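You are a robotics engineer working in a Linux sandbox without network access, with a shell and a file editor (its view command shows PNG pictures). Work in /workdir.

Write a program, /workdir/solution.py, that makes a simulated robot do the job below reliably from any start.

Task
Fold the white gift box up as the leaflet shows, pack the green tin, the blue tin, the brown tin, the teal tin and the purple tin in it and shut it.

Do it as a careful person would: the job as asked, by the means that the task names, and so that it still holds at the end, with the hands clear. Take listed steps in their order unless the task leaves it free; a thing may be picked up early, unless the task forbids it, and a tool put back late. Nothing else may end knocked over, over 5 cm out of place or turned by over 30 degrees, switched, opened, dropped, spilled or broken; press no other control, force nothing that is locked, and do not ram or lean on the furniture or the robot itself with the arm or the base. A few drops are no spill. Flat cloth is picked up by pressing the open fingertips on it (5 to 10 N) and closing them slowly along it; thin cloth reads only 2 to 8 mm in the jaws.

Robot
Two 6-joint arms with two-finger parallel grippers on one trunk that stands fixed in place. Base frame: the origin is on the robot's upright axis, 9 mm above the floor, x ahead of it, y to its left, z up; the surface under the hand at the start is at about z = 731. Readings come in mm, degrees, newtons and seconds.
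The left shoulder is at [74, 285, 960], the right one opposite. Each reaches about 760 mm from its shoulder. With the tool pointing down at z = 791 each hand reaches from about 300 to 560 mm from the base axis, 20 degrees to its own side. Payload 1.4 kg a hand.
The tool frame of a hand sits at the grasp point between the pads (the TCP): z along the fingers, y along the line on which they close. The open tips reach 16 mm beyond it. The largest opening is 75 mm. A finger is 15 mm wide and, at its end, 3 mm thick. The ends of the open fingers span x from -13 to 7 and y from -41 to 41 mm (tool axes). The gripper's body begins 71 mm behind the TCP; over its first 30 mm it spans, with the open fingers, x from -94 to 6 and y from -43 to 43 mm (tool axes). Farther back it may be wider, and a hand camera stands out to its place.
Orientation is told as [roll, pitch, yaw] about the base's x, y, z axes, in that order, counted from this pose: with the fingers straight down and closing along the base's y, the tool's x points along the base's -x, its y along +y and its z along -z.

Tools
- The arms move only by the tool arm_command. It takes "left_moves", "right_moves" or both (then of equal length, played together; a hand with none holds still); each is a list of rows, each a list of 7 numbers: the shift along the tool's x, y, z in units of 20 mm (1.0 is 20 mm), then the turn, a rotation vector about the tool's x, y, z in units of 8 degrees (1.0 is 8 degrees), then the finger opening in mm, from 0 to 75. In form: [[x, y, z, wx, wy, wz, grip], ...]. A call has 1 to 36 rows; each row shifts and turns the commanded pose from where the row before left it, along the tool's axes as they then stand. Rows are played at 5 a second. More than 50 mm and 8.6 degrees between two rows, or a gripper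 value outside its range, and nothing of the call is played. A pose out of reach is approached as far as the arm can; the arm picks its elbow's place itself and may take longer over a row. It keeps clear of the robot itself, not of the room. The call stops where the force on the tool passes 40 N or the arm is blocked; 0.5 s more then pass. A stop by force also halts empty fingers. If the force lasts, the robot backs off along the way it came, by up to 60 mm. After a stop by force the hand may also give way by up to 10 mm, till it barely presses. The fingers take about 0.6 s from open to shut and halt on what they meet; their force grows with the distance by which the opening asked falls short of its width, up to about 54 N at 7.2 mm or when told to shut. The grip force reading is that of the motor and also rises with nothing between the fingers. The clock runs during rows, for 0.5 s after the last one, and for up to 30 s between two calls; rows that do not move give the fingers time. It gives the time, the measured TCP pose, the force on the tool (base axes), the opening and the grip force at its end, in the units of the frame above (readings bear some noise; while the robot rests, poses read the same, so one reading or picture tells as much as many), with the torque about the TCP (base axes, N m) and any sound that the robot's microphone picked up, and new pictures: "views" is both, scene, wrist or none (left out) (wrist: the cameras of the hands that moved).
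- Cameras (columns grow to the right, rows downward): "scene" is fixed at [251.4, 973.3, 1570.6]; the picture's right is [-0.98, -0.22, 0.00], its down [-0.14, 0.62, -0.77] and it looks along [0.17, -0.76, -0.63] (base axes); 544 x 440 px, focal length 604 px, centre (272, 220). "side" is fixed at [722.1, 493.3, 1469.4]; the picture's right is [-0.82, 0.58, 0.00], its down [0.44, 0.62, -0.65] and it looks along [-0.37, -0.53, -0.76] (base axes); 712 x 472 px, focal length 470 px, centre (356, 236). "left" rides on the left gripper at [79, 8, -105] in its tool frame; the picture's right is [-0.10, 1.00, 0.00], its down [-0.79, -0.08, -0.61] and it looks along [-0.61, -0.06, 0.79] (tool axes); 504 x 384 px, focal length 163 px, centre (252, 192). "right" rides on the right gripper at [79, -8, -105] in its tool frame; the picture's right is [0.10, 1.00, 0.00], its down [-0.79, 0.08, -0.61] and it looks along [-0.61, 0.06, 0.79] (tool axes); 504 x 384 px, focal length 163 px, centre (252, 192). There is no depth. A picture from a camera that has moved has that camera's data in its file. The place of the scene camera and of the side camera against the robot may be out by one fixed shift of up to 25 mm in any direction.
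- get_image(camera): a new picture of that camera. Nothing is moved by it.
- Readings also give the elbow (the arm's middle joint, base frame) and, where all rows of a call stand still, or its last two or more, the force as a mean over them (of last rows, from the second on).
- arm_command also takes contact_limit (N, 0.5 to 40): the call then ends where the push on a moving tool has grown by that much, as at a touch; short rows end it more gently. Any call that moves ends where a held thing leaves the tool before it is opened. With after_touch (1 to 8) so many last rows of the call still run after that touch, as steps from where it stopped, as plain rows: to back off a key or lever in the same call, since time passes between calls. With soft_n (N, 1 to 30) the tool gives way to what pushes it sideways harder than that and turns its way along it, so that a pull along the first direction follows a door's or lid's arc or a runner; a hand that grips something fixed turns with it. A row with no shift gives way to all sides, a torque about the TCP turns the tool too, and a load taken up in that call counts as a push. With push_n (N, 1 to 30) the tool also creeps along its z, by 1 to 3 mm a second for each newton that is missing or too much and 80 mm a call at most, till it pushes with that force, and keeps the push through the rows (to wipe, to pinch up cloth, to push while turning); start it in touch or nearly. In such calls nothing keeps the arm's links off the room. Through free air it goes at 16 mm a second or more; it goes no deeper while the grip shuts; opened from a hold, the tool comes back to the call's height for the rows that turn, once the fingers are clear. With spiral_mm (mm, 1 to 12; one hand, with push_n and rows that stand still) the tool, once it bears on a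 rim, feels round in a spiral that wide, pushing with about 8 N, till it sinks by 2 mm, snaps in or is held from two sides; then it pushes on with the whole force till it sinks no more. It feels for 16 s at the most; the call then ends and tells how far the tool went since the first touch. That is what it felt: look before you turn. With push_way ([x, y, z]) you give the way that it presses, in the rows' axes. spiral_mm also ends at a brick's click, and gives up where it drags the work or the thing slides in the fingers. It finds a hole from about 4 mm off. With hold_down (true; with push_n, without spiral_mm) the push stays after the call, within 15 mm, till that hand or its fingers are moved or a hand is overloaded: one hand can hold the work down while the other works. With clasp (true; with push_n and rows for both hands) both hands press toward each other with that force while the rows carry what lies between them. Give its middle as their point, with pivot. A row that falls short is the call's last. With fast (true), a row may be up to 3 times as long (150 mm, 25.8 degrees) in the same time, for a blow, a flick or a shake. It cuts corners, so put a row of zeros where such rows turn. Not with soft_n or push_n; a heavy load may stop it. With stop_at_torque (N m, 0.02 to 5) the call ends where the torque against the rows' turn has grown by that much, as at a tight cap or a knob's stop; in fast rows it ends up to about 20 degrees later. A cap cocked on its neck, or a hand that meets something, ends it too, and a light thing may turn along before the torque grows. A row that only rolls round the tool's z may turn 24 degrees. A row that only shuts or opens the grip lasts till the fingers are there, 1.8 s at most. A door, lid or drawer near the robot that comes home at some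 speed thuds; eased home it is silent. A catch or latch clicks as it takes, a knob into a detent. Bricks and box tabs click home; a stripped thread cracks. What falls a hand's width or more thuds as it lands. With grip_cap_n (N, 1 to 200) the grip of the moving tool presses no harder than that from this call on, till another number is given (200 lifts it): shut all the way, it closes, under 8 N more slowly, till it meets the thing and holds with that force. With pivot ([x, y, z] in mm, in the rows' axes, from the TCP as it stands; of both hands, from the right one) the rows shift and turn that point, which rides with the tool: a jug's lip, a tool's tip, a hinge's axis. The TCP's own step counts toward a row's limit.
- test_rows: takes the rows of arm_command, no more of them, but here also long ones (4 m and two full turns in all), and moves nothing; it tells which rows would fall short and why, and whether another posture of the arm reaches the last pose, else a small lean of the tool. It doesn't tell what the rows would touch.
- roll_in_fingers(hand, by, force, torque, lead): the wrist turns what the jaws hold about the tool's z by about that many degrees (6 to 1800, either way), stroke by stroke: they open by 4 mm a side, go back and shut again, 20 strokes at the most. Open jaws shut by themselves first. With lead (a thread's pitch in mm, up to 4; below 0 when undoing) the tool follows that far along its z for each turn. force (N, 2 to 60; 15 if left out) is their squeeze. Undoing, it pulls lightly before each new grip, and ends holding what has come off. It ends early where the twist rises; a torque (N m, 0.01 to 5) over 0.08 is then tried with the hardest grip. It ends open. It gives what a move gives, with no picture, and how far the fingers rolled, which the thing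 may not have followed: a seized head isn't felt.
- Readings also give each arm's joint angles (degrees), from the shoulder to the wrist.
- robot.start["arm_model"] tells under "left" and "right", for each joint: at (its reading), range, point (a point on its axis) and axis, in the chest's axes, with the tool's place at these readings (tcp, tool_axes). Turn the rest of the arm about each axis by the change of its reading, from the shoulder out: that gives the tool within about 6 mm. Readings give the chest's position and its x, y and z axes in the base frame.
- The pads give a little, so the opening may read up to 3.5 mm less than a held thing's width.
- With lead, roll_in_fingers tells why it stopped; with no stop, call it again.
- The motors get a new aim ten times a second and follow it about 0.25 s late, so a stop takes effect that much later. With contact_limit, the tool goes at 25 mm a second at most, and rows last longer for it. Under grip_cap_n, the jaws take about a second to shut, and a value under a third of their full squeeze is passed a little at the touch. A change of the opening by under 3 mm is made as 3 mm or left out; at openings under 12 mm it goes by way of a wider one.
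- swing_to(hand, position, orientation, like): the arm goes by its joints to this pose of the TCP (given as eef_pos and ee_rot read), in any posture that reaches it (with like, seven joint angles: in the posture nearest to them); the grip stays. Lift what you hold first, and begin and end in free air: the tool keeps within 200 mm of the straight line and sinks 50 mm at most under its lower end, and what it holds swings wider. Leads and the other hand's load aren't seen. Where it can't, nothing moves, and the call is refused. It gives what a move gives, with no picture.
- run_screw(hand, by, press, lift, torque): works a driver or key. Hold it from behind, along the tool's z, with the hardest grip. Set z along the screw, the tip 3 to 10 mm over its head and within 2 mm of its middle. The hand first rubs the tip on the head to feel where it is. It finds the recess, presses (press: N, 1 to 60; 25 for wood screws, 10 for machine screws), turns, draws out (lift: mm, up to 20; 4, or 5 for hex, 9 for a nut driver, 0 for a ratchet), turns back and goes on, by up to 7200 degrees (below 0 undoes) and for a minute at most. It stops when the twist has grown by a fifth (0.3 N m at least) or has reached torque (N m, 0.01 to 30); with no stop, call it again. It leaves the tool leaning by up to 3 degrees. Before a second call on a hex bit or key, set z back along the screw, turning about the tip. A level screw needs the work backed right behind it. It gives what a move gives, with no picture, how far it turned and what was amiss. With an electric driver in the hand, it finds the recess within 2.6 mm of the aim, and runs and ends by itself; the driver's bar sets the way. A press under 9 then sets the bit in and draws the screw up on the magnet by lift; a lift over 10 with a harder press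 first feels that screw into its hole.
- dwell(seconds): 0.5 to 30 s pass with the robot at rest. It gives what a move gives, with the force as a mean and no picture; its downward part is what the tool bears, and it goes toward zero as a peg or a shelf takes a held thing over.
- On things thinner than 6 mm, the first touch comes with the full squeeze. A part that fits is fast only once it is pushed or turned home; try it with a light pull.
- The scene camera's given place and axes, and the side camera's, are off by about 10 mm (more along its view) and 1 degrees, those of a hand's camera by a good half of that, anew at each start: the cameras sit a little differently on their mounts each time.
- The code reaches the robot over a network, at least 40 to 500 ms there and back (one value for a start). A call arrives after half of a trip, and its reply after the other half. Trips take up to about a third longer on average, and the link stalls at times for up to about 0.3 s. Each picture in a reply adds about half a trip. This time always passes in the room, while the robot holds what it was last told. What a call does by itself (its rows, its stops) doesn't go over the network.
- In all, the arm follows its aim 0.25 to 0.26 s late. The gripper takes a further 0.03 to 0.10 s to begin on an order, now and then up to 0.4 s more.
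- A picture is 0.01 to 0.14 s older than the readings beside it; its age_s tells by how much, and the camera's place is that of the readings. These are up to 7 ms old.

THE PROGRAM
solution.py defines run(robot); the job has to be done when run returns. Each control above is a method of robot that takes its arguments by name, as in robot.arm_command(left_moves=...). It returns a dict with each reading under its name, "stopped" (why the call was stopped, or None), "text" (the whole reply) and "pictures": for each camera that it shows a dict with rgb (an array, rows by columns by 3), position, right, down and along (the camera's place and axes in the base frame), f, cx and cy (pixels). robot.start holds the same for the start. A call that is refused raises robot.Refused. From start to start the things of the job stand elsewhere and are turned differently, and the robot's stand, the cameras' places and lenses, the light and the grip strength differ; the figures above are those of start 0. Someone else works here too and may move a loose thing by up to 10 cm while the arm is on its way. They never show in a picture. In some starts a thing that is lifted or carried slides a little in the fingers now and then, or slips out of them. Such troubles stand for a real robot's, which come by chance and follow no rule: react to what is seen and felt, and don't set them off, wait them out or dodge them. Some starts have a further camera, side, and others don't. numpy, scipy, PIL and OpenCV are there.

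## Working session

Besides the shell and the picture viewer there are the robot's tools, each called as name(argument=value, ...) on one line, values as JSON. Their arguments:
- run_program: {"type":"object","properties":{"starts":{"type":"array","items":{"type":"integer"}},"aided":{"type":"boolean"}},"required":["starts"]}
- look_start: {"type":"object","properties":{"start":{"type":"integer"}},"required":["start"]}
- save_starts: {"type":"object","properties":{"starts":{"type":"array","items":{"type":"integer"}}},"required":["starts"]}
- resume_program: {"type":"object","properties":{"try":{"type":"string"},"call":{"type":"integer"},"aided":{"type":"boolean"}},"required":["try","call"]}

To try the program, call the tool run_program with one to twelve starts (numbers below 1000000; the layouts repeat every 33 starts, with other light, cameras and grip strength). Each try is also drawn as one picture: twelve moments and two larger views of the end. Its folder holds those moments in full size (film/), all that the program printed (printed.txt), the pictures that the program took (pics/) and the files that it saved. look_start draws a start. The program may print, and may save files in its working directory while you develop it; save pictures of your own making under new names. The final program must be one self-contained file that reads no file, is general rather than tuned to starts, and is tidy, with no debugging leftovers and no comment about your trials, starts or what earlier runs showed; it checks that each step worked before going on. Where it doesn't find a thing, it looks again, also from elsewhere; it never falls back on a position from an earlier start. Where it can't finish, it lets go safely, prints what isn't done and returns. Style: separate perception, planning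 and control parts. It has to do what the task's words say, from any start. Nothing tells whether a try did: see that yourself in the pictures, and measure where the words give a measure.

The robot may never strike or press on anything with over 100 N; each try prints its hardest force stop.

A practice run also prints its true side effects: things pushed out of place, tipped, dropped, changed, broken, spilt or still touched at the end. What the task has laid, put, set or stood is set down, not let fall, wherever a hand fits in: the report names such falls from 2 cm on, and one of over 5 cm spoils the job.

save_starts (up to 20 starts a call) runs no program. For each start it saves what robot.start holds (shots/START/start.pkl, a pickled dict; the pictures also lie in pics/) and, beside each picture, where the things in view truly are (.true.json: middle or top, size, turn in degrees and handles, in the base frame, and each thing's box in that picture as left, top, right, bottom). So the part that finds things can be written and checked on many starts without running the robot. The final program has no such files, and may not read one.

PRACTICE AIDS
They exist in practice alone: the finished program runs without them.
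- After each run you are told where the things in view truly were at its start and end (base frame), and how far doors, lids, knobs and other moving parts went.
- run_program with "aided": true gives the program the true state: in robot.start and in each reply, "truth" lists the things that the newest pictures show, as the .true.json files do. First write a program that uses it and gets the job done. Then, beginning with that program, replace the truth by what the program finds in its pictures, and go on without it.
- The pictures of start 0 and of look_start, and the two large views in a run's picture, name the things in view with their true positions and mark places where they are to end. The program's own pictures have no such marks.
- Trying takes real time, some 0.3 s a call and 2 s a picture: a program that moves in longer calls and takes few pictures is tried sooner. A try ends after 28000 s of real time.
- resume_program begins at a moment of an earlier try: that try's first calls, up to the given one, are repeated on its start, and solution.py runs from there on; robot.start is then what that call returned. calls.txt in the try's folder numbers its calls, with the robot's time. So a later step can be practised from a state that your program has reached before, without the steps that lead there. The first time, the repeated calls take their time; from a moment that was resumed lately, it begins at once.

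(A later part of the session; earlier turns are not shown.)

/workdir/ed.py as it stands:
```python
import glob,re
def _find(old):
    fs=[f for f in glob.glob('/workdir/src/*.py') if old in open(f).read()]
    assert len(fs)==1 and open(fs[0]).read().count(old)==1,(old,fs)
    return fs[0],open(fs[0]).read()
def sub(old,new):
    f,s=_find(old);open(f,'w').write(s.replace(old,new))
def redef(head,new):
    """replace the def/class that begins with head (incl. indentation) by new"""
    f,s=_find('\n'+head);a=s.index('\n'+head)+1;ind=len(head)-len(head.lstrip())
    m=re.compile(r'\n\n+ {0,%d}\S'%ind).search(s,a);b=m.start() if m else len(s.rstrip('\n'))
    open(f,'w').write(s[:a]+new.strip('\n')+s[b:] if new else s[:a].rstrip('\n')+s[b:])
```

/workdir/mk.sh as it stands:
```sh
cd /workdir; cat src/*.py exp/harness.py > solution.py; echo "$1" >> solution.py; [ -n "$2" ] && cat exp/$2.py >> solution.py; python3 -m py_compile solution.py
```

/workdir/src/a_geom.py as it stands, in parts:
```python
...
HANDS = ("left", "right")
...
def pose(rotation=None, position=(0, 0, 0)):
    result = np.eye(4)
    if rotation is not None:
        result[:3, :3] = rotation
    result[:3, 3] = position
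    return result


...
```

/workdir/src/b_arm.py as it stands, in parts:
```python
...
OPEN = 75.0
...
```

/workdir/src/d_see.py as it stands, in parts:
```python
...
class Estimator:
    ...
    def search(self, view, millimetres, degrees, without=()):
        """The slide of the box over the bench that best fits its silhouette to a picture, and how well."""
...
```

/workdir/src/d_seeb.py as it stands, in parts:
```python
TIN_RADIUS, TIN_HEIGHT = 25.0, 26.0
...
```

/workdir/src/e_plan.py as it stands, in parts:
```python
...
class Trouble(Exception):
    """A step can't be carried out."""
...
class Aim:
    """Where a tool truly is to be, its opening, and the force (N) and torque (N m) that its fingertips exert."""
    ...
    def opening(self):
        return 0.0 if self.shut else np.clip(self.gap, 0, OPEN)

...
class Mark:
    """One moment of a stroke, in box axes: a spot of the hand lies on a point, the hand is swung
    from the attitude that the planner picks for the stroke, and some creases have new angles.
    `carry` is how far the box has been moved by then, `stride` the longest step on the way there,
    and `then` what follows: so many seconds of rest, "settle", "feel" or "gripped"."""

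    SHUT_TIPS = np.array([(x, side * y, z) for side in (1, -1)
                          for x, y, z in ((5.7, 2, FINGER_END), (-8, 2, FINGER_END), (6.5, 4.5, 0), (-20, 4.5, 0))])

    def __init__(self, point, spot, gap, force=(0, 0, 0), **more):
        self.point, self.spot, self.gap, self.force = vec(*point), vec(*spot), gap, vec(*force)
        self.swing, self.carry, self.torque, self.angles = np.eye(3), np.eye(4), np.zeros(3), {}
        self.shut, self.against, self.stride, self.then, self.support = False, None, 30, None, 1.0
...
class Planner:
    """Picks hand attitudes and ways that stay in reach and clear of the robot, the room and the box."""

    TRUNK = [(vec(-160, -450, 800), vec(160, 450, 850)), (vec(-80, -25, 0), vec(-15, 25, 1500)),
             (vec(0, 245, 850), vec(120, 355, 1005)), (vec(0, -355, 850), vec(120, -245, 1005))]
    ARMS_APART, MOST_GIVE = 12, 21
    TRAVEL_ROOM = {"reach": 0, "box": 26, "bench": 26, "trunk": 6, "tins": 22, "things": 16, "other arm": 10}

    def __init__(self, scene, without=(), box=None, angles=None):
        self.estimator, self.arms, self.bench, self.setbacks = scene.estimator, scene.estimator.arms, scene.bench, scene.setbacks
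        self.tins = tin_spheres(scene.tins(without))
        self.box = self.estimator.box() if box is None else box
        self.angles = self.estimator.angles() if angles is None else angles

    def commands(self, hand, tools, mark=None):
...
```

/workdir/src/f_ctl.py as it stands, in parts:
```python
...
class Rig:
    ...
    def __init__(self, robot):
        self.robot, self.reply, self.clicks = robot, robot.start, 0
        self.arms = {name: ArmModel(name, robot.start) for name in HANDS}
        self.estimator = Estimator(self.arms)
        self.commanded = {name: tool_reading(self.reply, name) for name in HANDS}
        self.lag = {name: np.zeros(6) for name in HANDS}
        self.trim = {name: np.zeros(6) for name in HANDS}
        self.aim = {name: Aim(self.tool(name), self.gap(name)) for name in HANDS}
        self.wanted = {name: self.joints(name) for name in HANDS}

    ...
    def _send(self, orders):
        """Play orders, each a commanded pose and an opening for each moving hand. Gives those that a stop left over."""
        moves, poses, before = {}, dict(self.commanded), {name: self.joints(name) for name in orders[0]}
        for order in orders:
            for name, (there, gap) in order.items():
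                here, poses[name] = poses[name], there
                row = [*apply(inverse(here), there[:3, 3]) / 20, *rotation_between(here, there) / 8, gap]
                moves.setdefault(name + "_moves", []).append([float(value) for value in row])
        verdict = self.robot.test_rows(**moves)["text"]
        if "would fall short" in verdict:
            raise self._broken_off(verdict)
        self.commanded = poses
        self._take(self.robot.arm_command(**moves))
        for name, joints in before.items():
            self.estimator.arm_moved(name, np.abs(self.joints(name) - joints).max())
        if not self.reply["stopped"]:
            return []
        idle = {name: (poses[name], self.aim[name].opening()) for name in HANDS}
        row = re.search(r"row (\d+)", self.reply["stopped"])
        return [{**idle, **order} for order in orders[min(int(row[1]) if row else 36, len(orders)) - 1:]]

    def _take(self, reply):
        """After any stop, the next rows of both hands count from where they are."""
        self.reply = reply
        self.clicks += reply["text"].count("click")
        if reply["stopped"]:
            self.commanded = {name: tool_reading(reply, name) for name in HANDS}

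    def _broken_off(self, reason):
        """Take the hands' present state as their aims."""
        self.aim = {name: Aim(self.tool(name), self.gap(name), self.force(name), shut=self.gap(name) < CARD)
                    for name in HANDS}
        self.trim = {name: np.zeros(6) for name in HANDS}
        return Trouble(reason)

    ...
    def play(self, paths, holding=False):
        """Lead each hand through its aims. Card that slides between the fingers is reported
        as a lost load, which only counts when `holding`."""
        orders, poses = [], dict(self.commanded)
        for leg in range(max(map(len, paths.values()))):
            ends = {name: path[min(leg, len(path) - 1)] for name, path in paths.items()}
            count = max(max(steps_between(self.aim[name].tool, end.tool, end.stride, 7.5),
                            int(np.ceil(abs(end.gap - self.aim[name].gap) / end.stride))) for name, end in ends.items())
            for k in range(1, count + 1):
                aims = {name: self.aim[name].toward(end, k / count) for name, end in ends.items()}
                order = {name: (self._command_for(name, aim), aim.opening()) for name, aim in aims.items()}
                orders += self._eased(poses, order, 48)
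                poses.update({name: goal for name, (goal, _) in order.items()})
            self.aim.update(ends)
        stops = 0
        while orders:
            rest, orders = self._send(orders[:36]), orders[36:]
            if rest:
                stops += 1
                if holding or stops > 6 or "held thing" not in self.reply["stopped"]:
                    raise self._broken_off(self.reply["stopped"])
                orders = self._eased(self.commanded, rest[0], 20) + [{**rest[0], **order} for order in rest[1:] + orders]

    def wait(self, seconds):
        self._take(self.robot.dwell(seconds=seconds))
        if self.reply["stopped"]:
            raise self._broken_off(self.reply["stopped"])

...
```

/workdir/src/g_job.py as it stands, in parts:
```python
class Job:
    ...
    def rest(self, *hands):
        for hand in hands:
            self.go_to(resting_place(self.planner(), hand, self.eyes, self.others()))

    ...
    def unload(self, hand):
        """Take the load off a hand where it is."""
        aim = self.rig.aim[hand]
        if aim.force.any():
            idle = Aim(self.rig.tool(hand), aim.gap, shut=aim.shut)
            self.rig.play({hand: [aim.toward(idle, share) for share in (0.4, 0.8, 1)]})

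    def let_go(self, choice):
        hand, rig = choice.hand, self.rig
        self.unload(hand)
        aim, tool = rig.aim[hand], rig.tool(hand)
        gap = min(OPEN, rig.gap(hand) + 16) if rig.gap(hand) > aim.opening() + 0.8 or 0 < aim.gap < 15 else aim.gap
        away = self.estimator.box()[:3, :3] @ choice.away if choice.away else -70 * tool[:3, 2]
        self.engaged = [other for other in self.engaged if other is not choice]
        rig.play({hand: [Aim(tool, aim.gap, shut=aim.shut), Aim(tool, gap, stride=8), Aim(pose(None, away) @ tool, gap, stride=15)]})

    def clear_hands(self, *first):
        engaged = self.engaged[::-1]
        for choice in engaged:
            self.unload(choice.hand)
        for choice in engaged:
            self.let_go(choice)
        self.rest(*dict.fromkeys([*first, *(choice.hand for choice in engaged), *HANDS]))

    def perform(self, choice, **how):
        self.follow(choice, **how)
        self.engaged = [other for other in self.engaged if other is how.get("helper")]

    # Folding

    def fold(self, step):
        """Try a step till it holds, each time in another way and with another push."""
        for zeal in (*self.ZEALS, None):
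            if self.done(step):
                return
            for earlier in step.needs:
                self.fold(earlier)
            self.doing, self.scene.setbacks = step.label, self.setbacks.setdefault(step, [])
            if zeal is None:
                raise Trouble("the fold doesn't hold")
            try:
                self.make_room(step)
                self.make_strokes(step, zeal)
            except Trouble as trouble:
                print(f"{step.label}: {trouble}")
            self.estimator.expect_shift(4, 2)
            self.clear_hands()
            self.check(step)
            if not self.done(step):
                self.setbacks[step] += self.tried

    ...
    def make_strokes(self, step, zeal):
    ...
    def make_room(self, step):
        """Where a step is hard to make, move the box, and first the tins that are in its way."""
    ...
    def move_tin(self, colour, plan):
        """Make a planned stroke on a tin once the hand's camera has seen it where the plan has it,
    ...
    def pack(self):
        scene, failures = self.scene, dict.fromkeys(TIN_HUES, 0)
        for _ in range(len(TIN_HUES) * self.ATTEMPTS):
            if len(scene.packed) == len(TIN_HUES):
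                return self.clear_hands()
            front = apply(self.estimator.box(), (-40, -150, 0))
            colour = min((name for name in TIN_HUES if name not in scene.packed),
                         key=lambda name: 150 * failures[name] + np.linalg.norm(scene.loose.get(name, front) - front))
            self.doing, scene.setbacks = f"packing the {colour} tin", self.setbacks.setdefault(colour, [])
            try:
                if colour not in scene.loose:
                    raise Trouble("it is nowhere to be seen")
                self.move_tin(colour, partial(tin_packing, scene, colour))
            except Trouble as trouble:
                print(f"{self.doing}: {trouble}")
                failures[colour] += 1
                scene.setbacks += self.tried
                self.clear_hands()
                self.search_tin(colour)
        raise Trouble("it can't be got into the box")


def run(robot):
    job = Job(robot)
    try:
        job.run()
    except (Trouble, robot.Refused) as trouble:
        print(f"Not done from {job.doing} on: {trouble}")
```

```bash
cd /workdir && cat > /tmp/e1.py <<'EOF'
exec(open('/workdir/ed.py').read())
sub('''TRAVEL_ROOM = {"reach": 0,''','''TRAVEL_ROOM = {"reach": 8,''')
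sub('''        if not self.reply["stopped"]:
            return []
''','''        if not self.stop:
            return []
''')
sub('''re.search(r"row (\\d+)", self.reply["stopped"])''','''re.search(r"row (\\d+)", self.stop)''')
sub('''        self.reply = reply
        self.clicks += reply["text"].count("click")
        if reply["stopped"]:
''','''        self.reply, self.stop = reply, reply["stopped"] or "".join(re.findall(".*out of reach.*", reply["text"]))
        self.clicks += reply["text"].count("click")
        if self.stop:
''')
sub('''"held thing" not in self.reply["stopped"]:
                    raise self._broken_off(self.reply["stopped"])''','''"held thing" not in self.stop:
                    raise self._broken_off(self.stop)''')
sub('''        if self.reply["stopped"]:
            raise self._broken_off(self.reply["stopped"])''','''        if self.stop:
            raise self._broken_off(self.stop)''')
sub('''self.robot, self.reply, self.clicks = robot, robot.start, 0''','''self.robot, self.reply, self.stop, self.clicks = robot, robot.start, None, 0''')
redef('    def let_go','''    def let_go(self, choice):
        """Free a hand from what it touches. A tin in its fingers is set down first."""
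        hand, rig, box = choice.hand, self.rig, self.estimator.box()
        self.engaged = [other for other in self.engaged if other is not choice]
        self.unload(hand)
        aim, tool = rig.aim[hand], rig.tool(hand)
        gripping = rig.gap(hand) > aim.opening() + 0.8
        if gripping and hasattr(choice, "goal"):
            tool[2, 3] = box[2, 3] + TIN_HEIGHT - 2
        gap = min(OPEN, rig.gap(hand) + 16) if gripping or 0 < aim.gap < 15 else aim.gap
        away = box[:3, :3] @ choice.away if choice.away else -70 * tool[:3, 2]
        rig.play({hand: [Aim(tool, aim.gap, shut=aim.shut, stride=8), Aim(tool, gap, stride=8), Aim(pose(None, away) @ tool, gap, stride=15)]})
''')
redef('    def clear_hands','''    def clear_hands(self, *first):
        """Free both hands and bring them to rest. A hand that is hindered tries again once the other has gone."""
        engaged = self.engaged[::-1]
        hands = dict.fromkeys([*first, *(choice.hand for choice in engaged), *HANDS])
        moves = ([partial(self.unload, choice.hand) for choice in engaged] + [partial(self.let_go, choice) for choice in engaged]
                 + [partial(self.rest, hand) for hand in hands])
        for _ in range(2):
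            moves = [move for move in moves if not self.attempt(move)]

    def attempt(self, *actions):
        """Whether these actions go through, one after another."""
        try:
            for action in actions:
                action()
        except Trouble as trouble:
            print(f"{self.doing}: {trouble}")
            return False
        return True
''')
sub('''            try:
                self.make_room(step)
                self.make_strokes(step, zeal)
            except Trouble as trouble:
                print(f"{step.label}: {trouble}")
''','''            self.attempt(partial(self.make_room, step), partial(self.make_strokes, step, zeal))
''')
sub('''            try:
                if colour not in scene.loose:
                    raise Trouble("it is nowhere to be seen")
                self.move_tin(colour, partial(tin_packing, scene, colour))
            except Trouble as trouble:
                print(f"{self.doing}: {trouble}")
                failures''','''            if colour not in scene.loose or not self.attempt(partial(self.move_tin, colour, partial(tin_packing, scene, colour))):
                failures''')
sub('''        print(f"Not done from {job.doing} on: {trouble}")''','''        print(f"Not done from {job.doing} on: {trouble}")
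        with suppress(robot.Refused):
            job.clear_hands()''')
sub('''    `carry` is how far the box has been moved by then, `stride` the longest step on the way there,
    and `then` what follows: so many seconds of rest, "settle", "feel" or "gripped"."""''',
'''    `carry` is how far the box has been moved by then, `stride` the longest step on the way there, and `support`
    the share of its force that a helping hand keeps. `then` is what follows: so many seconds of rest, a correction
    ("settle", "feel"), a check ("gripped", "arrived", "borne") or the helper's leaving ("alone")."""''')
EOF
python3 /tmp/e1.py; ./mk.sh ""
```

```text
(no output)
```

run_program(starts=[33,34,35,36,37,39,40,47,50,53], aided=true)

```text
start 33: the program ran to its end; ended at 1526 s after 880 calls; force stops 0; side effects: none; picture: runs/096_start33/film.png
truly, at the start (base frame, mm): white gift box middle [331.0, 12.0, 745.0], turned -9.0 degrees; tin middle [223.0, -230.0, 756.0], turned 140.0 degrees; white gift box inside top [331.0, 14.0, 746.0], turned -9.0 degrees; tin middle [330.0, -234.0, 756.0], turned 79.0 degrees; tin middle [407.0, -241.0, 756.0], turned -115.0 degrees; tin middle [578.0, -256.0, 756.0], turned -116.0 degrees; tin middle [471.0, -162.0, 756.0], turned -157.0 degrees; driftwood stick middle [239.0, -388.0, 752.0], turned -104.0 degrees; white gift box left side middle [219.0, 31.0, 745.0], turned to 0.0 degrees (shut 90.0, open 0.0); white gift box inner wall middle [304.0, -153.0, 745.0], turned to 0.0 degrees (shut 90.0, open 0.0); driftwood stick middle [295.0, -414.0, 752.0], turned -103.0 degrees; white gift box front wall middle [312.0, -104.0, 745.0], turned to -0.0 degrees (shut 90.0, open 0.0); driftwood stick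 middle [359.0, -400.0, 752.0], turned -99.0 degrees; white gift box left front ear middle [200.0, -88.0, 745.0], turned to 0.0 degrees (shut 90.0, open 0.0); white gift box wall top middle [308.0, -129.0, 745.0], turned to 0.0 degrees (shut 90.0, open 0.0); white gift box back wall middle [350.0, 129.0, 745.0], turned to -0.0 degrees (shut 90.0, open 0.0)
truly, at the end (base frame, mm): white gift box middle [393.0, 14.0, 745.0], turned 2.0 degrees; white gift box inside top [393.0, 16.0, 746.0], turned 2.0 degrees; driftwood stick middle [295.0, -414.0, 752.0], turned -103.0 degrees; driftwood stick middle [359.0, -400.0, 752.0], turned -99.0 degrees; driftwood stick middle [239.0, -388.0, 752.0], turned -104.0 degrees; driftwood stick middle [411.0, -445.0, 752.0], turned -107.0 degrees; driftwood stick middle [474.0, -437.0, 752.0], turned -100.0 degrees; drag knob middle [396.0, 595.0, 753.0], turned -101.0 degrees; stone tree base middle [326.0, -603.0, 873.0], turned -101.0 degrees; new spool middle [494.0, 577.0, 763.0], turned 169.0 degrees; white gift box wall top middle [397.0, -79.0, 788.0], turned to 83.8 degrees (shut 90.0, open 0.0); white gift box back wall middle [389.0, 112.0, 766.0], turned to 87.5 degrees (shut 90.0, open 0.0); white gift box front wall middle [397.0, -83.0, 766.0], turned to 89.3 degrees (shut 90.0, open 0.0); white gift box inner wall middle [397.0, -76.0, 767.0], turned to 95.2 degrees (shut 90.0, open 0.0); corroded spool middle [622.0, 553.0, 763.0], turned 169.0 degrees; leaflet middle [586.0, -651.0, 876.0], turned -101.0 degrees
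truly, parts that move: white gift box left side turns from 90 (shut) to 0 (open) degrees: 0 at the start, 0 to 136.6 on the way, 89.5 at the end; white gift box inner wall turns from 90 (shut) to 0 (open) degrees: 0 at the start, -0.1 to 97.3 on the way, 95.2 at the end; white gift box front wall turns from 90 (shut) to 0 (open) degrees: -0 at the start, -0.1 to 90.8 on the way, 89.3 at the end; white gift box left front ear turns from 90 (shut) to 0 (open) degrees: 0 at the start, -4.5 to 139.7 on the way, 89.5 at the end; white gift box wall top turns from 90 (shut) to 0 (open) degrees: 0 at the start, 0 to 114 on the way, 83.8 at the end; white gift box back wall turns from 90 (shut) to 0 (open) degrees: -0 at the start, -0 to 90.6 on the way, 87.5 at the end; white gift box lid turns from 90 (shut) to 0 (open) degrees: 0 at the start, -1.6 to 94.6 on the way, 94.6 at the end; white gift box left lid wing turns from 90 (shut) to 0 (open) degrees: 0 at the start, -0.4 to 154.3 on the way, 91.8 at the end
                                                                                                                                                                                                                                                                                                                                                                                                                                                                                                                                                                                                                                                                                                                                                                                                                                                                                                                                                                                                                                                                                                                                                                                                                                                                                                                                                                                                                                 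                                                                                                                                                                                                                                                                                                                                                                                                                                                                                                                                                                                                                                                                                                                                                                                                                                                                                                                                                                                                                                                                                                                                                                 .

start 34: the program ran to its end; ended at 250 s after 110 calls; force stops 0; side effects: none; picture: runs/096_start34/film.png
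truly, at the start (base frame, mm): white gift box middle [359.0, 98.0, 732.0], turned -25.0 degrees; tin middle [361.0, -276.0, 744.0], turned -158.0 degrees; white gift box inside top [360.0, 100.0, 734.0], turned -25.0 degrees; tin middle [504.0, -196.0, 744.0], turned -7.0 degrees; tin middle [434.0, -183.0, 744.0], turned 6.0 degrees; tin middle [253.0, -122.0, 744.0], turned -104.0 degrees; tin middle [656.0, -226.0, 744.0], turned -135.0 degrees; driftwood stick middle [391.0, -461.0, 739.0], turned -91.0 degrees; driftwood stick middle [330.0, -483.0, 739.0], turned -95.0 degrees; white gift box left front ear middle [206.0, 38.0, 732.0], turned to -0.0 degrees (shut 90.0, open 0.0); driftwood stick middle [271.0, -465.0, 739.0], turned -96.0 degrees; white gift box front wall middle [309.0, -8.0, 732.0], turned to -0.0 degrees (shut 90.0, open 0.0); white gift box left side middle [257.0, 147.0, 732.0], turned to 0.0 degrees (shut 90.0, open 0.0); white gift box wall top middle [298.0, -31.0, 732.0], turned to 0.0 degrees (shut 90.0, open 0.0); driftwood stick middle [449.0, -499.0, 739.0], turned -99.0 degrees; white gift box inner wall middle [287.0, -53.0, 732.0], turned to 0.0 degrees (shut 90.0, open 0.0)
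truly, at the end (base frame, mm): white gift box middle [358.0, 99.0, 732.0], turned -26.0 degrees; tin middle [361.0, -276.0, 744.0], turned -158.0 degrees; white gift box inside top [359.0, 101.0, 734.0], turned -26.0 degrees; tin middle [504.0, -196.0, 744.0], turned -7.0 degrees; tin middle [434.0, -183.0, 744.0], turned 6.0 degrees; tin middle [253.0, -122.0, 744.0], turned -104.0 degrees; tin middle [656.0, -226.0, 744.0], turned -135.0 degrees; white gift box left lid wing middle [366.0, 355.0, 732.0], turned to 0.0 degrees (shut 90.0, open 0.0); driftwood stick middle [271.0, -465.0, 739.0], turned -96.0 degrees; driftwood stick middle [391.0, -461.0, 739.0], turned -91.0 degrees; driftwood stick middle [330.0, -483.0, 739.0], turned -95.0 degrees; white gift box left back ear middle [307.0, 254.0, 733.0], turned to 0.0 degrees (shut 90.0, open 0.0); white gift box lid middle [458.0, 308.0, 732.0], turned to -0.0 degrees (shut 90.0, open 0.0); white gift box back wall middle [409.0, 206.0, 732.0], turned to 0.0 degrees (shut 90.0, open 0.0); driftwood stick middle [449.0, -499.0, 739.0], turned -99.0 degrees; white gift box lid flap middle [505.0, 406.0, 732.0], turned to 0.0 degrees (shut 90.0, open 0.0)
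truly, parts that move: white gift box left front ear turns from 90 (shut) to 0 (open) degrees: -0 at the start, -0 to -0 on the way, 0 at the end; white gift box front wall turns from 90 (shut) to 0 (open) degrees: -0 at the start, -0 to 2.4 on the way, 0.3 at the end; white gift box left side turns from 90 (shut) to 0 (open) degrees: 0 at the start, 0 to 6 on the way, 1 at the end; white gift box wall top turns from 90 (shut) to 0 (open) degrees: 0 at the start, 0 to 0 on the way, -0 at the end; white gift box inner wall turns from 90 (shut) to 0 (open) degrees: 0 at the start, 0 to 0 on the way, -0 at the end; white gift box back wall turns from 90 (shut) to 0 (open) degrees: 0 at the start, 0 to 12.1 on the way, 0 at the end; white gift box lid turns from 90 (shut) to 0 (open) degrees: 0 at the start, -0.1 to 0 on the way, -0 at the end; white gift box left lid wing turns from 90 (shut) to 0 (open) degrees: 0 at the start, 0 to 0 on the way, 0 at the end
                                                                                                                                                                                                                                                                                                                                                                                                                                                                                                                                                                                                                                                                                                                                                                                                                                                                                                                                                                                                                                                                                                                                                                                                                                                                                                                                                                                                                                                                                   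                                                                                                                                                                                                                                                                                                                                                                                                                                                                                                                                                                                                                                                                                                                                                                                                                                                                                                                                                                                                                                                                                                               .

start 35: the program ran to its end; ended at 1482 s after 809 calls; force stops 0; side effects: none; picture: runs/096_start35/film.png
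truly, at the start (base frame, mm): white gift box middle [355.0, 39.0, 732.0], turned -1.0 degrees; tin middle [436.0, -219.0, 743.0], turned 89.0 degrees; white gift box inside top [355.0, 41.0, 733.0], turned -1.0 degrees; tin middle [262.0, -205.0, 743.0], turned -22.0 degrees; tin middle [545.0, -143.0, 743.0], turned -175.0 degrees; tin middle [643.0, -70.0, 743.0], turned 123.0 degrees; tin middle [559.0, -45.0, 743.0], turned 105.0 degrees; white gift box inner wall middle [353.0, -128.0, 732.0], turned to 0.0 degrees (shut 90.0, open 0.0); driftwood stick middle [407.0, -373.0, 739.0], turned -88.0 degrees; driftwood stick middle [287.0, -383.0, 739.0], turned -93.0 degrees; driftwood stick middle [347.0, -398.0, 739.0], turned -92.0 degrees; white gift box wall top middle [353.0, -104.0, 732.0], turned to 0.0 degrees (shut 90.0, open 0.0); white gift box left side middle [242.0, 41.0, 732.0], turned to 0.0 degrees (shut 90.0, open 0.0); white gift box front wall middle [353.0, -79.0, 732.0], turned to -0.0 degrees (shut 90.0, open 0.0); white gift box left back ear middle [244.0, 159.0, 732.0], turned to 0.0 degrees (shut 90.0, open 0.0); white gift box back wall middle [357.0, 158.0, 732.0], turned to -0.0 degrees (shut 90.0, open 0.0)
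truly, at the end (base frame, mm): white gift box middle [354.0, 87.0, 732.0], turned 10.0 degrees; tin middle [436.0, -219.0, 743.0], turned 89.0 degrees; white gift box inside top [353.0, 89.0, 733.0], turned 10.0 degrees; tin middle [262.0, -205.0, 743.0], turned -22.0 degrees; tin middle [587.0, -178.0, 743.0], turned -173.0 degrees; tin middle [643.0, -70.0, 743.0], turned 123.0 degrees; tin middle [559.0, -45.0, 743.0], turned 105.0 degrees; driftwood stick middle [347.0, -398.0, 739.0], turned -92.0 degrees; driftwood stick middle [287.0, -383.0, 739.0], turned -93.0 degrees; white gift box lid flap middle [293.0, 422.0, 732.0], turned to 0.1 degrees (shut 90.0, open 0.0); driftwood stick middle [407.0, -373.0, 739.0], turned -88.0 degrees; white gift box lid middle [312.0, 315.0, 733.0], turned to -1.7 degrees (shut 90.0, open 0.0); white gift box left lid wing middle [210.0, 299.0, 733.0], turned to 1.3 degrees (shut 90.0, open 0.0); driftwood stick middle [467.0, -409.0, 739.0], turned -96.0 degrees; white gift box right lid wing middle [414.0, 336.0, 733.0], turned to 1.2 degrees (shut 90.0, open 0.0); driftwood stick middle [527.0, -389.0, 739.0], turned -89.0 degrees
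truly, parts that move: white gift box inner wall turns from 90 (shut) to 0 (open) degrees: 0 at the start, -0.2 to 108.8 on the way, 96.1 at the end; white gift box wall top turns from 90 (shut) to 0 (open) degrees: 0 at the start, -0.1 to 113.1 on the way, 82.9 at the end; white gift box left side turns from 90 (shut) to 0 (open) degrees: 0 at the start, 0 to 137.1 on the way, 88.8 at the end; white gift box front wall turns from 90 (shut) to 0 (open) degrees: -0 at the start, -0.2 to 90.8 on the way, 89.4 at the end; white gift box left back ear turns from 90 (shut) to 0 (open) degrees: 0 at the start, -5.7 to 137.5 on the way, 81.2 at the end; white gift box back wall turns from 90 (shut) to 0 (open) degrees: -0 at the start, -0 to 16.1 on the way, 1.6 at the end; white gift box lid turns from 90 (shut) to 0 (open) degrees: 0 at the start, -1.7 to 0 on the way, -1.7 at the end; white gift box left lid wing turns from 90 (shut) to 0 (open) degrees: 0 at the start, 0 to 1.5 on the way, 1.3 at the end
                                                                                                                                                                                                                                                                                                                                                                                                                                                                                                                                                                                                                                                                                                                                                                                                                                                                                                                                                                                                                                                                                                                                                                                                                                                                                                                                                                                                                                      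                                                                                                                                                                                                                                                                                                                                                                                                                                                                                                                                                                                                                                                                                                                                                                                                                                                                                                                                                                                                                                                                                                                                                            .

start 36: the program ran to its end; ended at 57 s after 20 calls; force stops 0; side effects: none; picture: runs/096_start36/film.png
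truly, at the start (base frame, mm): white gift box middle [254.0, 113.0, 747.0], turned 38.0 degrees; tin middle [441.0, -297.0, 758.0], turned 128.0 degrees; white gift box inside top [253.0, 115.0, 748.0], turned 38.0 degrees; tin middle [475.0, -26.0, 758.0], turned -108.0 degrees; tin middle [657.0, 33.0, 758.0], turned 108.0 degrees; tin middle [412.0, -196.0, 758.0], turned 58.0 degrees; tin middle [626.0, -59.0, 758.0], turned 35.0 degrees; white gift box front wall middle [327.0, 20.0, 747.0], turned to -0.0 degrees (shut 90.0, open 0.0); white gift box wall top middle [342.0, 1.0, 747.0], turned to -0.0 degrees (shut 90.0, open 0.0); white gift box right side middle [343.0, 183.0, 747.0], turned to 0.0 degrees (shut 90.0, open 0.0); white gift box right front ear middle [417.0, 88.0, 747.0], turned to -0.0 degrees (shut 90.0, open 0.0); white gift box inner wall middle [357.0, -19.0, 747.0], turned to 0.0 degrees (shut 90.0, open 0.0); white gift box left side middle [165.0, 44.0, 747.0], turned to 0.0 degrees (shut 90.0, open 0.0); white gift box left front ear middle [239.0, -51.0, 747.0], turned to -0.0 degrees (shut 90.0, open 0.0); white gift box back wall middle [181.0, 206.0, 747.0], turned to -0.0 degrees (shut 90.0, open 0.0); white gift box right back ear middle [271.0, 275.0, 747.0], turned to 0.0 degrees (shut 90.0, open 0.0)
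truly, at the end (base frame, mm): white gift box middle [254.0, 113.0, 747.0], turned 38.0 degrees; tin middle [441.0, -297.0, 758.0], turned 128.0 degrees; white gift box inside top [253.0, 115.0, 748.0], turned 38.0 degrees; tin middle [475.0, -26.0, 758.0], turned -108.0 degrees; tin middle [657.0, 33.0, 758.0], turned 108.0 degrees; tin middle [412.0, -196.0, 758.0], turned 58.0 degrees; tin middle [626.0, -59.0, 758.0], turned 35.0 degrees; leaflet middle [523.0, 333.0, 878.0], turned -55.0 degrees; white gift box right lid wing middle [192.0, 362.0, 747.0], turned to 0.0 degrees (shut 90.0, open 0.0); white gift box right back ear middle [271.0, 275.0, 747.0], turned to 0.0 degrees (shut 90.0, open 0.0); garage door panel middle [601.0, 572.0, 981.0], turned to -0.0 degrees (shut 0.0, open 88.0); driftwood stick middle [545.0, -340.0, 754.0], turned -59.0 degrees; white gift box right side middle [343.0, 183.0, 747.0], turned to 0.0 degrees (shut 90.0, open 0.0); corroded spool middle [158.0, 599.0, 765.0], turned -146.0 degrees; white gift box lid middle [112.0, 295.0, 747.0], turned to 0.0 degrees (shut 90.0, open 0.0); white gift box back wall middle [181.0, 206.0, 747.0], turned to -0.0 degrees (shut 90.0, open 0.0)
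truly, parts that move: white gift box front wall turns from 90 (shut) to 0 (open) degrees: -0 at the start, -0 to -0 on the way, -0 at the end; white gift box wall top turns from 90 (shut) to 0 (open) degrees: -0 at the start, -0 to -0 on the way, -0 at the end; white gift box right side turns from 90 (shut) to 0 (open) degrees: 0 at the start, 0 to 0 on the way, 0 at the end; white gift box right front ear turns from 90 (shut) to 0 (open) degrees: -0 at the start, -0 to -0 on the way, -0 at the end; white gift box inner wall turns from 90 (shut) to 0 (open) degrees: 0 at the start, 0 to 0 on the way, 0 at the end; white gift box left side turns from 90 (shut) to 0 (open) degrees: 0 at the start, 0 to 0 on the way, 0 at the end; white gift box left front ear turns from 90 (shut) to 0 (open) degrees: -0 at the start, -0 to -0 on the way, -0 at the end; white gift box back wall turns from 90 (shut) to 0 (open) degrees: -0 at the start, -0 to -0 on the way, -0 at the end
                                                                                                                                                                                                                                                                                                                                                                                                                                                                                                                                                                                                                                                                                                                                                                                                                                                                                                                                                                                                                                                                                                                                                                                                                                                                                                                                                                                                                                                                        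                                                                                                                                                                                                                                                                                                                                                                                                                                                                                                                                                                                                                                                                                                                                                                                                                                                                                                                                                                                                                                                                                                                          .

start 37: the program ran to its end; ended at 1801 s after 1055 calls; force stops 1, the hardest at 40 N; side effects: none; picture: runs/096_start37/film.png
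truly, at the start (base frame, mm): white gift box middle [376.0, 1.0, 744.0], turned 25.0 degrees; tin middle [236.0, -230.0, 755.0], turned -25.0 degrees; white gift box inside top [375.0, 3.0, 745.0], turned 25.0 degrees; tin middle [363.0, -233.0, 755.0], turned 151.0 degrees; tin middle [501.0, -232.0, 755.0], turned -25.0 degrees; tin middle [664.0, -98.0, 755.0], turned -91.0 degrees; tin middle [592.0, -115.0, 755.0], turned -100.0 degrees; white gift box left back ear middle [223.0, 59.0, 744.0], turned to 0.0 degrees (shut 90.0, open 0.0); white gift box back wall middle [325.0, 108.0, 744.0], turned to -0.0 degrees (shut 90.0, open 0.0); white gift box left side middle [273.0, -47.0, 744.0], turned to 0.0 degrees (shut 90.0, open 0.0); white gift box left lid wing middle [182.0, 169.0, 744.0], turned to 0.0 degrees (shut 90.0, open 0.0); white gift box lid middle [276.0, 210.0, 744.0], turned to 0.0 degrees (shut 90.0, open 0.0); white gift box right back ear middle [427.0, 156.0, 744.0], turned to 0.0 degrees (shut 90.0, open 0.0); white gift box left front ear middle [325.0, -156.0, 744.0], turned to 0.0 degrees (shut 90.0, open 0.0); driftwood stick middle [307.0, -381.0, 751.0], turned -96.0 degrees; white gift box right side middle [478.0, 50.0, 744.0], turned to 0.0 degrees (shut 90.0, open 0.0)
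truly, at the end (base frame, mm): white gift box middle [409.0, 146.0, 744.0], turned 16.0 degrees; tin middle [236.0, -230.0, 755.0], turned -25.0 degrees; white gift box inside top [409.0, 147.0, 745.0], turned 16.0 degrees; tin middle [363.0, -233.0, 755.0], turned 151.0 degrees; tin middle [501.0, -232.0, 755.0], turned -25.0 degrees; tin middle [664.0, -98.0, 755.0], turned -91.0 degrees; tin middle [592.0, -115.0, 755.0], turned -100.0 degrees; driftwood stick middle [307.0, -381.0, 751.0], turned -96.0 degrees; driftwood stick middle [366.0, -399.0, 751.0], turned -95.0 degrees; white gift box lid middle [344.0, 367.0, 745.0], turned to -2.0 degrees (shut 90.0, open 0.0); white gift box lid flap middle [313.0, 472.0, 744.0], turned to 0.3 degrees (shut 90.0, open 0.0); driftwood stick middle [427.0, -377.0, 751.0], turned -91.0 degrees; white gift box left lid wing middle [244.0, 341.0, 745.0], turned to 1.1 degrees (shut 90.0, open 0.0); white gift box right lid wing middle [443.0, 400.0, 745.0], turned to 1.1 degrees (shut 90.0, open 0.0); driftwood stick middle [485.0, -415.0, 751.0], turned -99.0 degrees; white gift box left back ear middle [315.0, 219.0, 768.0], turned to 80.3 degrees (shut 90.0, open 0.0)
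truly, parts that move: white gift box left back ear turns from 90 (shut) to 0 (open) degrees: 0 at the start, -1.4 to 136.4 on the way, 80.3 at the end; white gift box back wall turns from 90 (shut) to 0 (open) degrees: -0 at the start, -0 to 16.7 on the way, 1.7 at the end; white gift box left side turns from 90 (shut) to 0 (open) degrees: 0 at the start, 0 to 139 on the way, 83.1 at the end; white gift box left lid wing turns from 90 (shut) to 0 (open) degrees: 0 at the start, 0 to 1.5 on the way, 1.1 at the end; white gift box lid turns from 90 (shut) to 0 (open) degrees: 0 at the start, -2.1 to 0.3 on the way, -2 at the end; white gift box right back ear turns from 90 (shut) to 0 (open) degrees: 0 at the start, -9.8 to 135.3 on the way, 79.7 at the end; white gift box left front ear turns from 90 (shut) to 0 (open) degrees: 0 at the start, -9.7 to 137.1 on the way, 81.9 at the end; white gift box right side turns from 90 (shut) to 0 (open) degrees: 0 at the start, 0 to 139.1 on the way, 82.6 at the end
                                                                                                                                                                                                                                                                                                                                                                                                                                                                                                                                                                                                                                                                                                                                                                                                                                                                                                                                                                                                                                                                                                                                                                                                                                                                                                                                                                                                                                 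                                                                                                                                                                                                                                                                                                                                                                                                                                                                                                                                                                                                                                                                                                                                                                                                                                                                                                                                                                                                                                                                                                                                                                 .

start 39: the program ran to its end; ended at 1854 s after 1084 calls; force stops 0; side effects: none; picture: runs/096_start39/film.png
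truly, at the start (base frame, mm): white gift box middle [488.0, 249.0, 739.0], turned 15.0 degrees; tin middle [358.0, 40.0, 750.0], turned 159.0 degrees; white gift box inside top [487.0, 251.0, 740.0], turned 15.0 degrees; tin middle [484.0, 0.0, 750.0], turned -173.0 degrees; tin middle [343.0, -88.0, 750.0], turned -152.0 degrees; tin middle [615.0, 11.0, 750.0], turned -32.0 degrees; tin middle [710.0, 64.0, 750.0], turned 148.0 degrees; white gift box left side middle [378.0, 221.0, 739.0], turned to 0.0 degrees (shut 90.0, open 0.0); white gift box left front ear middle [408.0, 104.0, 739.0], turned to -0.0 degrees (shut 90.0, open 0.0); white gift box left back ear middle [349.0, 335.0, 739.0], turned to 0.0 degrees (shut 90.0, open 0.0); driftwood stick middle [406.0, -244.0, 746.0], turned -88.0 degrees; white gift box front wall middle [517.0, 135.0, 739.0], turned to -0.0 degrees (shut 90.0, open 0.0); white gift box back wall middle [458.0, 364.0, 739.0], turned to -0.0 degrees (shut 90.0, open 0.0); white gift box wall top middle [524.0, 110.0, 739.0], turned to 0.0 degrees (shut 90.0, open 0.0); white gift box inner wall middle [530.0, 87.0, 739.0], turned to 0.0 degrees (shut 90.0, open 0.0); driftwood stick middle [467.0, -254.0, 746.0], turned -87.0 degrees
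truly, at the end (base frame, mm): white gift box middle [380.0, 128.0, 739.0], turned 2.0 degrees; tin middle [655.0, -103.0, 750.0], turned 120.0 degrees; white gift box inside top [380.0, 130.0, 740.0], turned 2.0 degrees; tin middle [586.0, -74.0, 750.0], turned -176.0 degrees; tin middle [343.0, -214.0, 750.0], turned -152.0 degrees; tin middle [615.0, 11.0, 750.0], turned -32.0 degrees; tin middle [710.0, 64.0, 750.0], turned 148.0 degrees; white gift box left lid wing middle [270.0, 359.0, 740.0], turned to 1.2 degrees (shut 90.0, open 0.0); white gift box lid flap middle [370.0, 468.0, 739.0], turned to 0.1 degrees (shut 90.0, open 0.0); white gift box lid middle [373.0, 359.0, 739.0], turned to -1.5 degrees (shut 90.0, open 0.0); driftwood stick middle [406.0, -244.0, 746.0], turned -88.0 degrees; white gift box left back ear middle [292.0, 241.0, 761.0], turned to 24.6 degrees (shut 90.0, open 0.0); driftwood stick middle [467.0, -254.0, 746.0], turned -87.0 degrees; white gift box right lid wing middle [477.0, 365.0, 740.0], turned to 1.1 degrees (shut 90.0, open 0.0); white gift box back wall middle [377.0, 246.0, 739.0], turned to 1.3 degrees (shut 90.0, open 0.0); white gift box right back ear middle [448.0, 228.0, 763.0], turned to 79.5 degrees (shut 90.0, open 0.0)
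truly, parts that move: white gift box left side turns from 90 (shut) to 0 (open) degrees: 0 at the start, -0.1 to 138.3 on the way, 81.7 at the end; white gift box left front ear turns from 90 (shut) to 0 (open) degrees: -0 at the start, -8.3 to 135.7 on the way, 80.9 at the end; white gift box left back ear turns from 90 (shut) to 0 (open) degrees: 0 at the start, -8.3 to 142.3 on the way, 24.6 at the end; white gift box front wall turns from 90 (shut) to 0 (open) degrees: -0 at the start, -0 to 91.1 on the way, 52.5 at the end; white gift box back wall turns from 90 (shut) to 0 (open) degrees: -0 at the start, -0 to 16.3 on the way, 1.3 at the end; white gift box wall top turns from 90 (shut) to 0 (open) degrees: 0 at the start, -0.9 to 122.1 on the way, 22.1 at the end; white gift box inner wall turns from 90 (shut) to 0 (open) degrees: 0 at the start, 0 to 134.2 on the way, 80.3 at the end; white gift box lid turns from 90 (shut) to 0 (open) degrees: 0 at the start, -1.9 to 0 on the way, -1.5 at the end
                                                                                                                                                                                                                                                                                                                                                                                                                                                                                                                                                                                                                                                                                                                                                                                                                                                                                                                                                                                                                                                                                                                                                                                                                                                                                                                                                                                                                                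                                                                                                                                                                                                                                                                                                                                                                                                                                                                                                                                                                                                                                                                                                                                                                                                                                                                                                                                                                                                                                                                                                                                                                  .

start 40: the program ran to its end; ended at 2067 s after 1056 calls; force stops 0; side effects: none; picture: runs/096_start40/film.png
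truly, at the start (base frame, mm): white gift box middle [283.0, 291.0, 750.0], turned 39.0 degrees; tin middle [454.0, 31.0, 761.0], turned -42.0 degrees; white gift box inside top [282.0, 293.0, 751.0], turned 39.0 degrees; tin middle [514.0, 105.0, 761.0], turned -102.0 degrees; tin middle [548.0, 229.0, 761.0], turned 88.0 degrees; tin middle [673.0, 274.0, 761.0], turned 92.0 degrees; tin middle [654.0, 425.0, 761.0], turned 179.0 degrees; white gift box right side middle [372.0, 362.0, 750.0], turned to 0.0 degrees (shut 90.0, open 0.0); white gift box back wall middle [209.0, 384.0, 750.0], turned to -0.0 degrees (shut 90.0, open 0.0); white gift box right back ear middle [298.0, 454.0, 750.0], turned to 0.0 degrees (shut 90.0, open 0.0); white gift box left front ear middle [270.0, 127.0, 750.0], turned to 0.0 degrees (shut 90.0, open 0.0); white gift box left side middle [195.0, 221.0, 750.0], turned to 0.0 degrees (shut 90.0, open 0.0); white gift box front wall middle [357.0, 199.0, 750.0], turned to -0.0 degrees (shut 90.0, open 0.0); white gift box right front ear middle [447.0, 268.0, 750.0], turned to 0.0 degrees (shut 90.0, open 0.0); white gift box left back ear middle [122.0, 313.0, 750.0], turned to 0.0 degrees (shut 90.0, open 0.0); white gift box wall top middle [373.0, 180.0, 750.0], turned to 0.0 degrees (shut 90.0, open 0.0)
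truly, at the end (base frame, mm): white gift box middle [400.0, 118.0, 750.0], turned 18.0 degrees; tin middle [568.0, -138.0, 761.0], turned -42.0 degrees; white gift box inside top [400.0, 120.0, 751.0], turned 18.0 degrees; tin middle [597.0, 169.0, 761.0], turned -104.0 degrees; tin middle [548.0, 229.0, 761.0], turned 88.0 degrees; tin middle [673.0, 274.0, 761.0], turned 92.0 degrees; tin middle [654.0, 425.0, 761.0], turned 179.0 degrees; white gift box lid flap middle [325.0, 355.0, 917.0], turned to -0.5 degrees (shut 90.0, open 0.0); white gift box lid middle [343.0, 299.0, 827.0], turned to 56.9 degrees (shut 90.0, open 0.0); white gift box left lid wing middle [243.0, 269.0, 829.0], turned to 1.2 degrees (shut 90.0, open 0.0); white gift box right lid wing middle [441.0, 332.0, 829.0], turned to 1.1 degrees (shut 90.0, open 0.0); leaflet middle [436.0, 632.0, 881.0], turned -40.0 degrees; white gift box left back ear middle [306.0, 190.0, 772.0], turned to 80.3 degrees (shut 90.0, open 0.0); white gift box back wall middle [364.0, 231.0, 750.0], turned to -0.0 degrees (shut 90.0, open 0.0); white gift box right back ear middle [438.0, 247.0, 771.0], turned to 42.5 degrees (shut 90.0, open 0.0); white gift box left side middle [313.0, 90.0, 771.0], turned to 89.2 degrees (shut 90.0, open 0.0)
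truly, parts that move: white gift box right side turns from 90 (shut) to 0 (open) degrees: 0 at the start, 0 to 138.7 on the way, 89 at the end; white gift box back wall turns from 90 (shut) to 0 (open) degrees: -0 at the start, -0.8 to 13.4 on the way, -0 at the end; white gift box right back ear turns from 90 (shut) to 0 (open) degrees: 0 at the start, -9.1 to 143 on the way, 42.5 at the end; white gift box left front ear turns from 90 (shut) to 0 (open) degrees: 0 at the start, -6.6 to 136.5 on the way, 89.5 at the end; white gift box left side turns from 90 (shut) to 0 (open) degrees: 0 at the start, 0 to 137.5 on the way, 89.2 at the end; white gift box front wall turns from 90 (shut) to 0 (open) degrees: -0 at the start, -0 to 90.8 on the way, 89.3 at the end; white gift box right front ear turns from 90 (shut) to 0 (open) degrees: 0 at the start, -1 to 143.8 on the way, 89.5 at the end; white gift box left back ear turns from 90 (shut) to 0 (open) degrees: 0 at the start, -6.6 to 136.3 on the way, 80.3 at the end
                                                                                                                                                                                                                                                                                                                                                                                                                                                                                                                                                                                                                                                                                                                                                                                                                                                                                                                                                                                                                                                                                                                                                                                                                                                                                                                                                                                                                   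                                                                                                                                                                                                                                                                                                                                                                                                                                                                                                                                                                                                                                                                                                                                                                                                                                                                                                                                                                                                                                                                                                                                                                               .

start 47: the program ran to its end; ended at 1682 s after 915 calls; force stops 0; side effects: none; picture: runs/096_start47/film.png
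truly, at the start (base frame, mm): white gift box middle [323.0, 41.0, 737.0], turned 13.0 degrees; tin middle [549.0, -232.0, 748.0], turned 150.0 degrees; white gift box inside top [323.0, 43.0, 738.0], turned 13.0 degrees; tin middle [298.0, -249.0, 748.0], turned -148.0 degrees; tin middle [445.0, -188.0, 748.0], turned 1.0 degrees; tin middle [611.0, -139.0, 748.0], turned 53.0 degrees; tin middle [472.0, -290.0, 748.0], turned 2.0 degrees; white gift box left side middle [213.0, 16.0, 737.0], turned to 0.0 degrees (shut 90.0, open 0.0); white gift box front wall middle [349.0, -74.0, 737.0], turned to -0.0 degrees (shut 90.0, open 0.0); white gift box left front ear middle [240.0, -101.0, 737.0], turned to 0.0 degrees (shut 90.0, open 0.0); white gift box back wall middle [297.0, 157.0, 737.0], turned to -0.0 degrees (shut 90.0, open 0.0); white gift box left back ear middle [187.0, 131.0, 737.0], turned to 0.0 degrees (shut 90.0, open 0.0); white gift box wall top middle [355.0, -98.0, 737.0], turned to 0.0 degrees (shut 90.0, open 0.0); driftwood stick middle [301.0, -421.0, 744.0], turned -91.0 degrees; white gift box inner wall middle [360.0, -122.0, 737.0], turned to 0.0 degrees (shut 90.0, open 0.0); white gift box right side middle [433.0, 67.0, 737.0], turned to 0.0 degrees (shut 90.0, open 0.0)
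truly, at the end (base frame, mm): white gift box middle [384.0, 130.0, 737.0], turned 11.0 degrees; tin middle [549.0, -232.0, 748.0], turned 150.0 degrees; white gift box inside top [384.0, 132.0, 738.0], turned 11.0 degrees; tin middle [298.0, -249.0, 748.0], turned -148.0 degrees; tin middle [445.0, -188.0, 748.0], turned 1.0 degrees; tin middle [611.0, -139.0, 748.0], turned 53.0 degrees; tin middle [472.0, -290.0, 748.0], turned 2.0 degrees; driftwood stick middle [301.0, -421.0, 744.0], turned -91.0 degrees; driftwood stick middle [361.0, -434.0, 744.0], turned -90.0 degrees; white gift box left lid wing middle [238.0, 341.0, 737.0], turned to 1.2 degrees (shut 90.0, open 0.0); white gift box left back ear middle [297.0, 212.0, 761.0], turned to 80.1 degrees (shut 90.0, open 0.0); driftwood stick middle [420.0, -407.0, 744.0], turned -86.0 degrees; white gift box lid middle [341.0, 357.0, 737.0], turned to -1.2 degrees (shut 90.0, open 0.0); white gift box back wall middle [362.0, 246.0, 737.0], turned to 1.0 degrees (shut 90.0, open 0.0); white gift box lid flap middle [320.0, 464.0, 737.0], turned to 0.4 degrees (shut 90.0, open 0.0); driftwood stick middle [482.0, -440.0, 744.0], turned -94.0 degrees
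truly, parts that move: white gift box left side turns from 90 (shut) to 0 (open) degrees: 0 at the start, 0 to 137.5 on the way, 82.1 at the end; white gift box front wall turns from 90 (shut) to 0 (open) degrees: -0 at the start, -0 to 90.8 on the way, 52.1 at the end; white gift box left front ear turns from 90 (shut) to 0 (open) degrees: 0 at the start, -6.4 to 139.1 on the way, 82.4 at the end; white gift box back wall turns from 90 (shut) to 0 (open) degrees: -0 at the start, -0 to 16.1 on the way, 1 at the end; white gift box left back ear turns from 90 (shut) to 0 (open) degrees: 0 at the start, -1.4 to 136.1 on the way, 80.1 at the end; white gift box wall top turns from 90 (shut) to 0 (open) degrees: 0 at the start, -1.8 to 118 on the way, 18.4 at the end; white gift box inner wall turns from 90 (shut) to 0 (open) degrees: 0 at the start, 0 to 135.1 on the way, 80.9 at the end; white gift box right side turns from 90 (shut) to 0 (open) degrees: 0 at the start, 0 to 139.9 on the way, 83.7 at the end
                                                                                                                                                                                                                                                                                                                                                                                                                                                                                                                                                                                                                                                                                                                                                                                                                                                                                                                                                                                                                                                                                                                                                                                                                                                                                                                                                                                                                                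                                                                                                                                                                                                                                                                                                                                                                                                                                                                                                                                                                                                                                                                                                                                                                                                                                                                                                                                                                                                                                                                                                                                                                  .

start 50: the program ran to its end; ended at 1742 s after 1063 calls; force stops 0; side effects: none; picture: runs/096_start50/film.png
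truly, at the start (base frame, mm): white gift box middle [397.0, 7.0, 741.0], turned 1.0 degrees; tin middle [282.0, -220.0, 752.0], turned 53.0 degrees; white gift box inside top [397.0, 8.0, 742.0], turned 1.0 degrees; tin middle [643.0, -173.0, 752.0], turned 69.0 degrees; tin middle [533.0, -191.0, 752.0], turned 82.0 degrees; tin middle [219.0, -108.0, 752.0], turned -7.0 degrees; tin middle [543.0, -335.0, 752.0], turned 13.0 degrees; white gift box left side middle [284.0, 4.0, 741.0], turned to 0.0 degrees (shut 90.0, open 0.0); white gift box left back ear middle [281.0, 121.0, 741.0], turned to 0.0 degrees (shut 90.0, open 0.0); driftwood stick middle [379.0, -426.0, 748.0], turned -96.0 degrees; driftwood stick middle [315.0, -442.0, 748.0], turned -100.0 degrees; driftwood stick middle [258.0, -418.0, 748.0], turned -101.0 degrees; white gift box left front ear middle [287.0, -116.0, 741.0], turned to 0.0 degrees (shut 90.0, open 0.0); white gift box inner wall middle [401.0, -161.0, 741.0], turned to 0.0 degrees (shut 90.0, open 0.0); white gift box back wall middle [394.0, 125.0, 741.0], turned to -0.0 degrees (shut 90.0, open 0.0); white gift box wall top middle [401.0, -136.0, 741.0], turned to 0.0 degrees (shut 90.0, open 0.0)
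truly, at the end (base frame, mm): white gift box middle [410.0, -260.0, 741.0], turned -1.0 degrees; tin middle [409.0, -235.0, 755.0], turned 54.0 degrees; white gift box inside top [410.0, -258.0, 742.0], turned -1.0 degrees; tin middle [451.0, -201.0, 755.0], turned 55.0 degrees; tin middle [353.0, -204.0, 755.0], turned 85.0 degrees; tin middle [362.0, -287.0, 755.0], turned -9.0 degrees; tin middle [451.0, -287.0, 755.0], turned 11.0 degrees; white gift box wall top middle [408.0, -353.0, 784.0], turned to 83.5 degrees (shut 90.0, open 0.0); white gift box inner wall middle [408.0, -349.0, 763.0], turned to 95.5 degrees (shut 90.0, open 0.0); white gift box front wall middle [408.0, -356.0, 762.0], turned to 89.4 degrees (shut 90.0, open 0.0); driftwood stick middle [315.0, -442.0, 748.0], turned -100.0 degrees; driftwood stick middle [258.0, -418.0, 748.0], turned -101.0 degrees; white gift box left side middle [318.0, -258.0, 762.0], turned to 88.6 degrees (shut 90.0, open 0.0); driftwood stick middle [378.0, -463.0, 748.0], turned -99.0 degrees; driftwood stick middle [433.0, -469.0, 748.0], turned -104.0 degrees; new spool middle [478.0, 555.0, 759.0], turned 172.0 degrees
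truly, parts that move: white gift box left side turns from 90 (shut) to 0 (open) degrees: 0 at the start, -0.1 to 136.5 on the way, 88.6 at the end; white gift box left back ear turns from 90 (shut) to 0 (open) degrees: 0 at the start, -4.4 to 136.6 on the way, 80.7 at the end; white gift box left front ear turns from 90 (shut) to 0 (open) degrees: 0 at the start, -4.4 to 143.3 on the way, 89.9 at the end; white gift box inner wall turns from 90 (shut) to 0 (open) degrees: 0 at the start, 0 to 97.4 on the way, 95.5 at the end; white gift box back wall turns from 90 (shut) to 0 (open) degrees: -0 at the start, -0.1 to 90.6 on the way, 23.7 at the end; white gift box wall top turns from 90 (shut) to 0 (open) degrees: 0 at the start, 0 to 121.4 on the way, 83.5 at the end; white gift box lid turns from 90 (shut) to 0 (open) degrees: 0 at the start, -1.5 to 107.7 on the way, 60.1 at the end; white gift box left lid wing turns from 90 (shut) to 0 (open) degrees: 0 at the start, 0 to 151.2 on the way, 88.3 at the end
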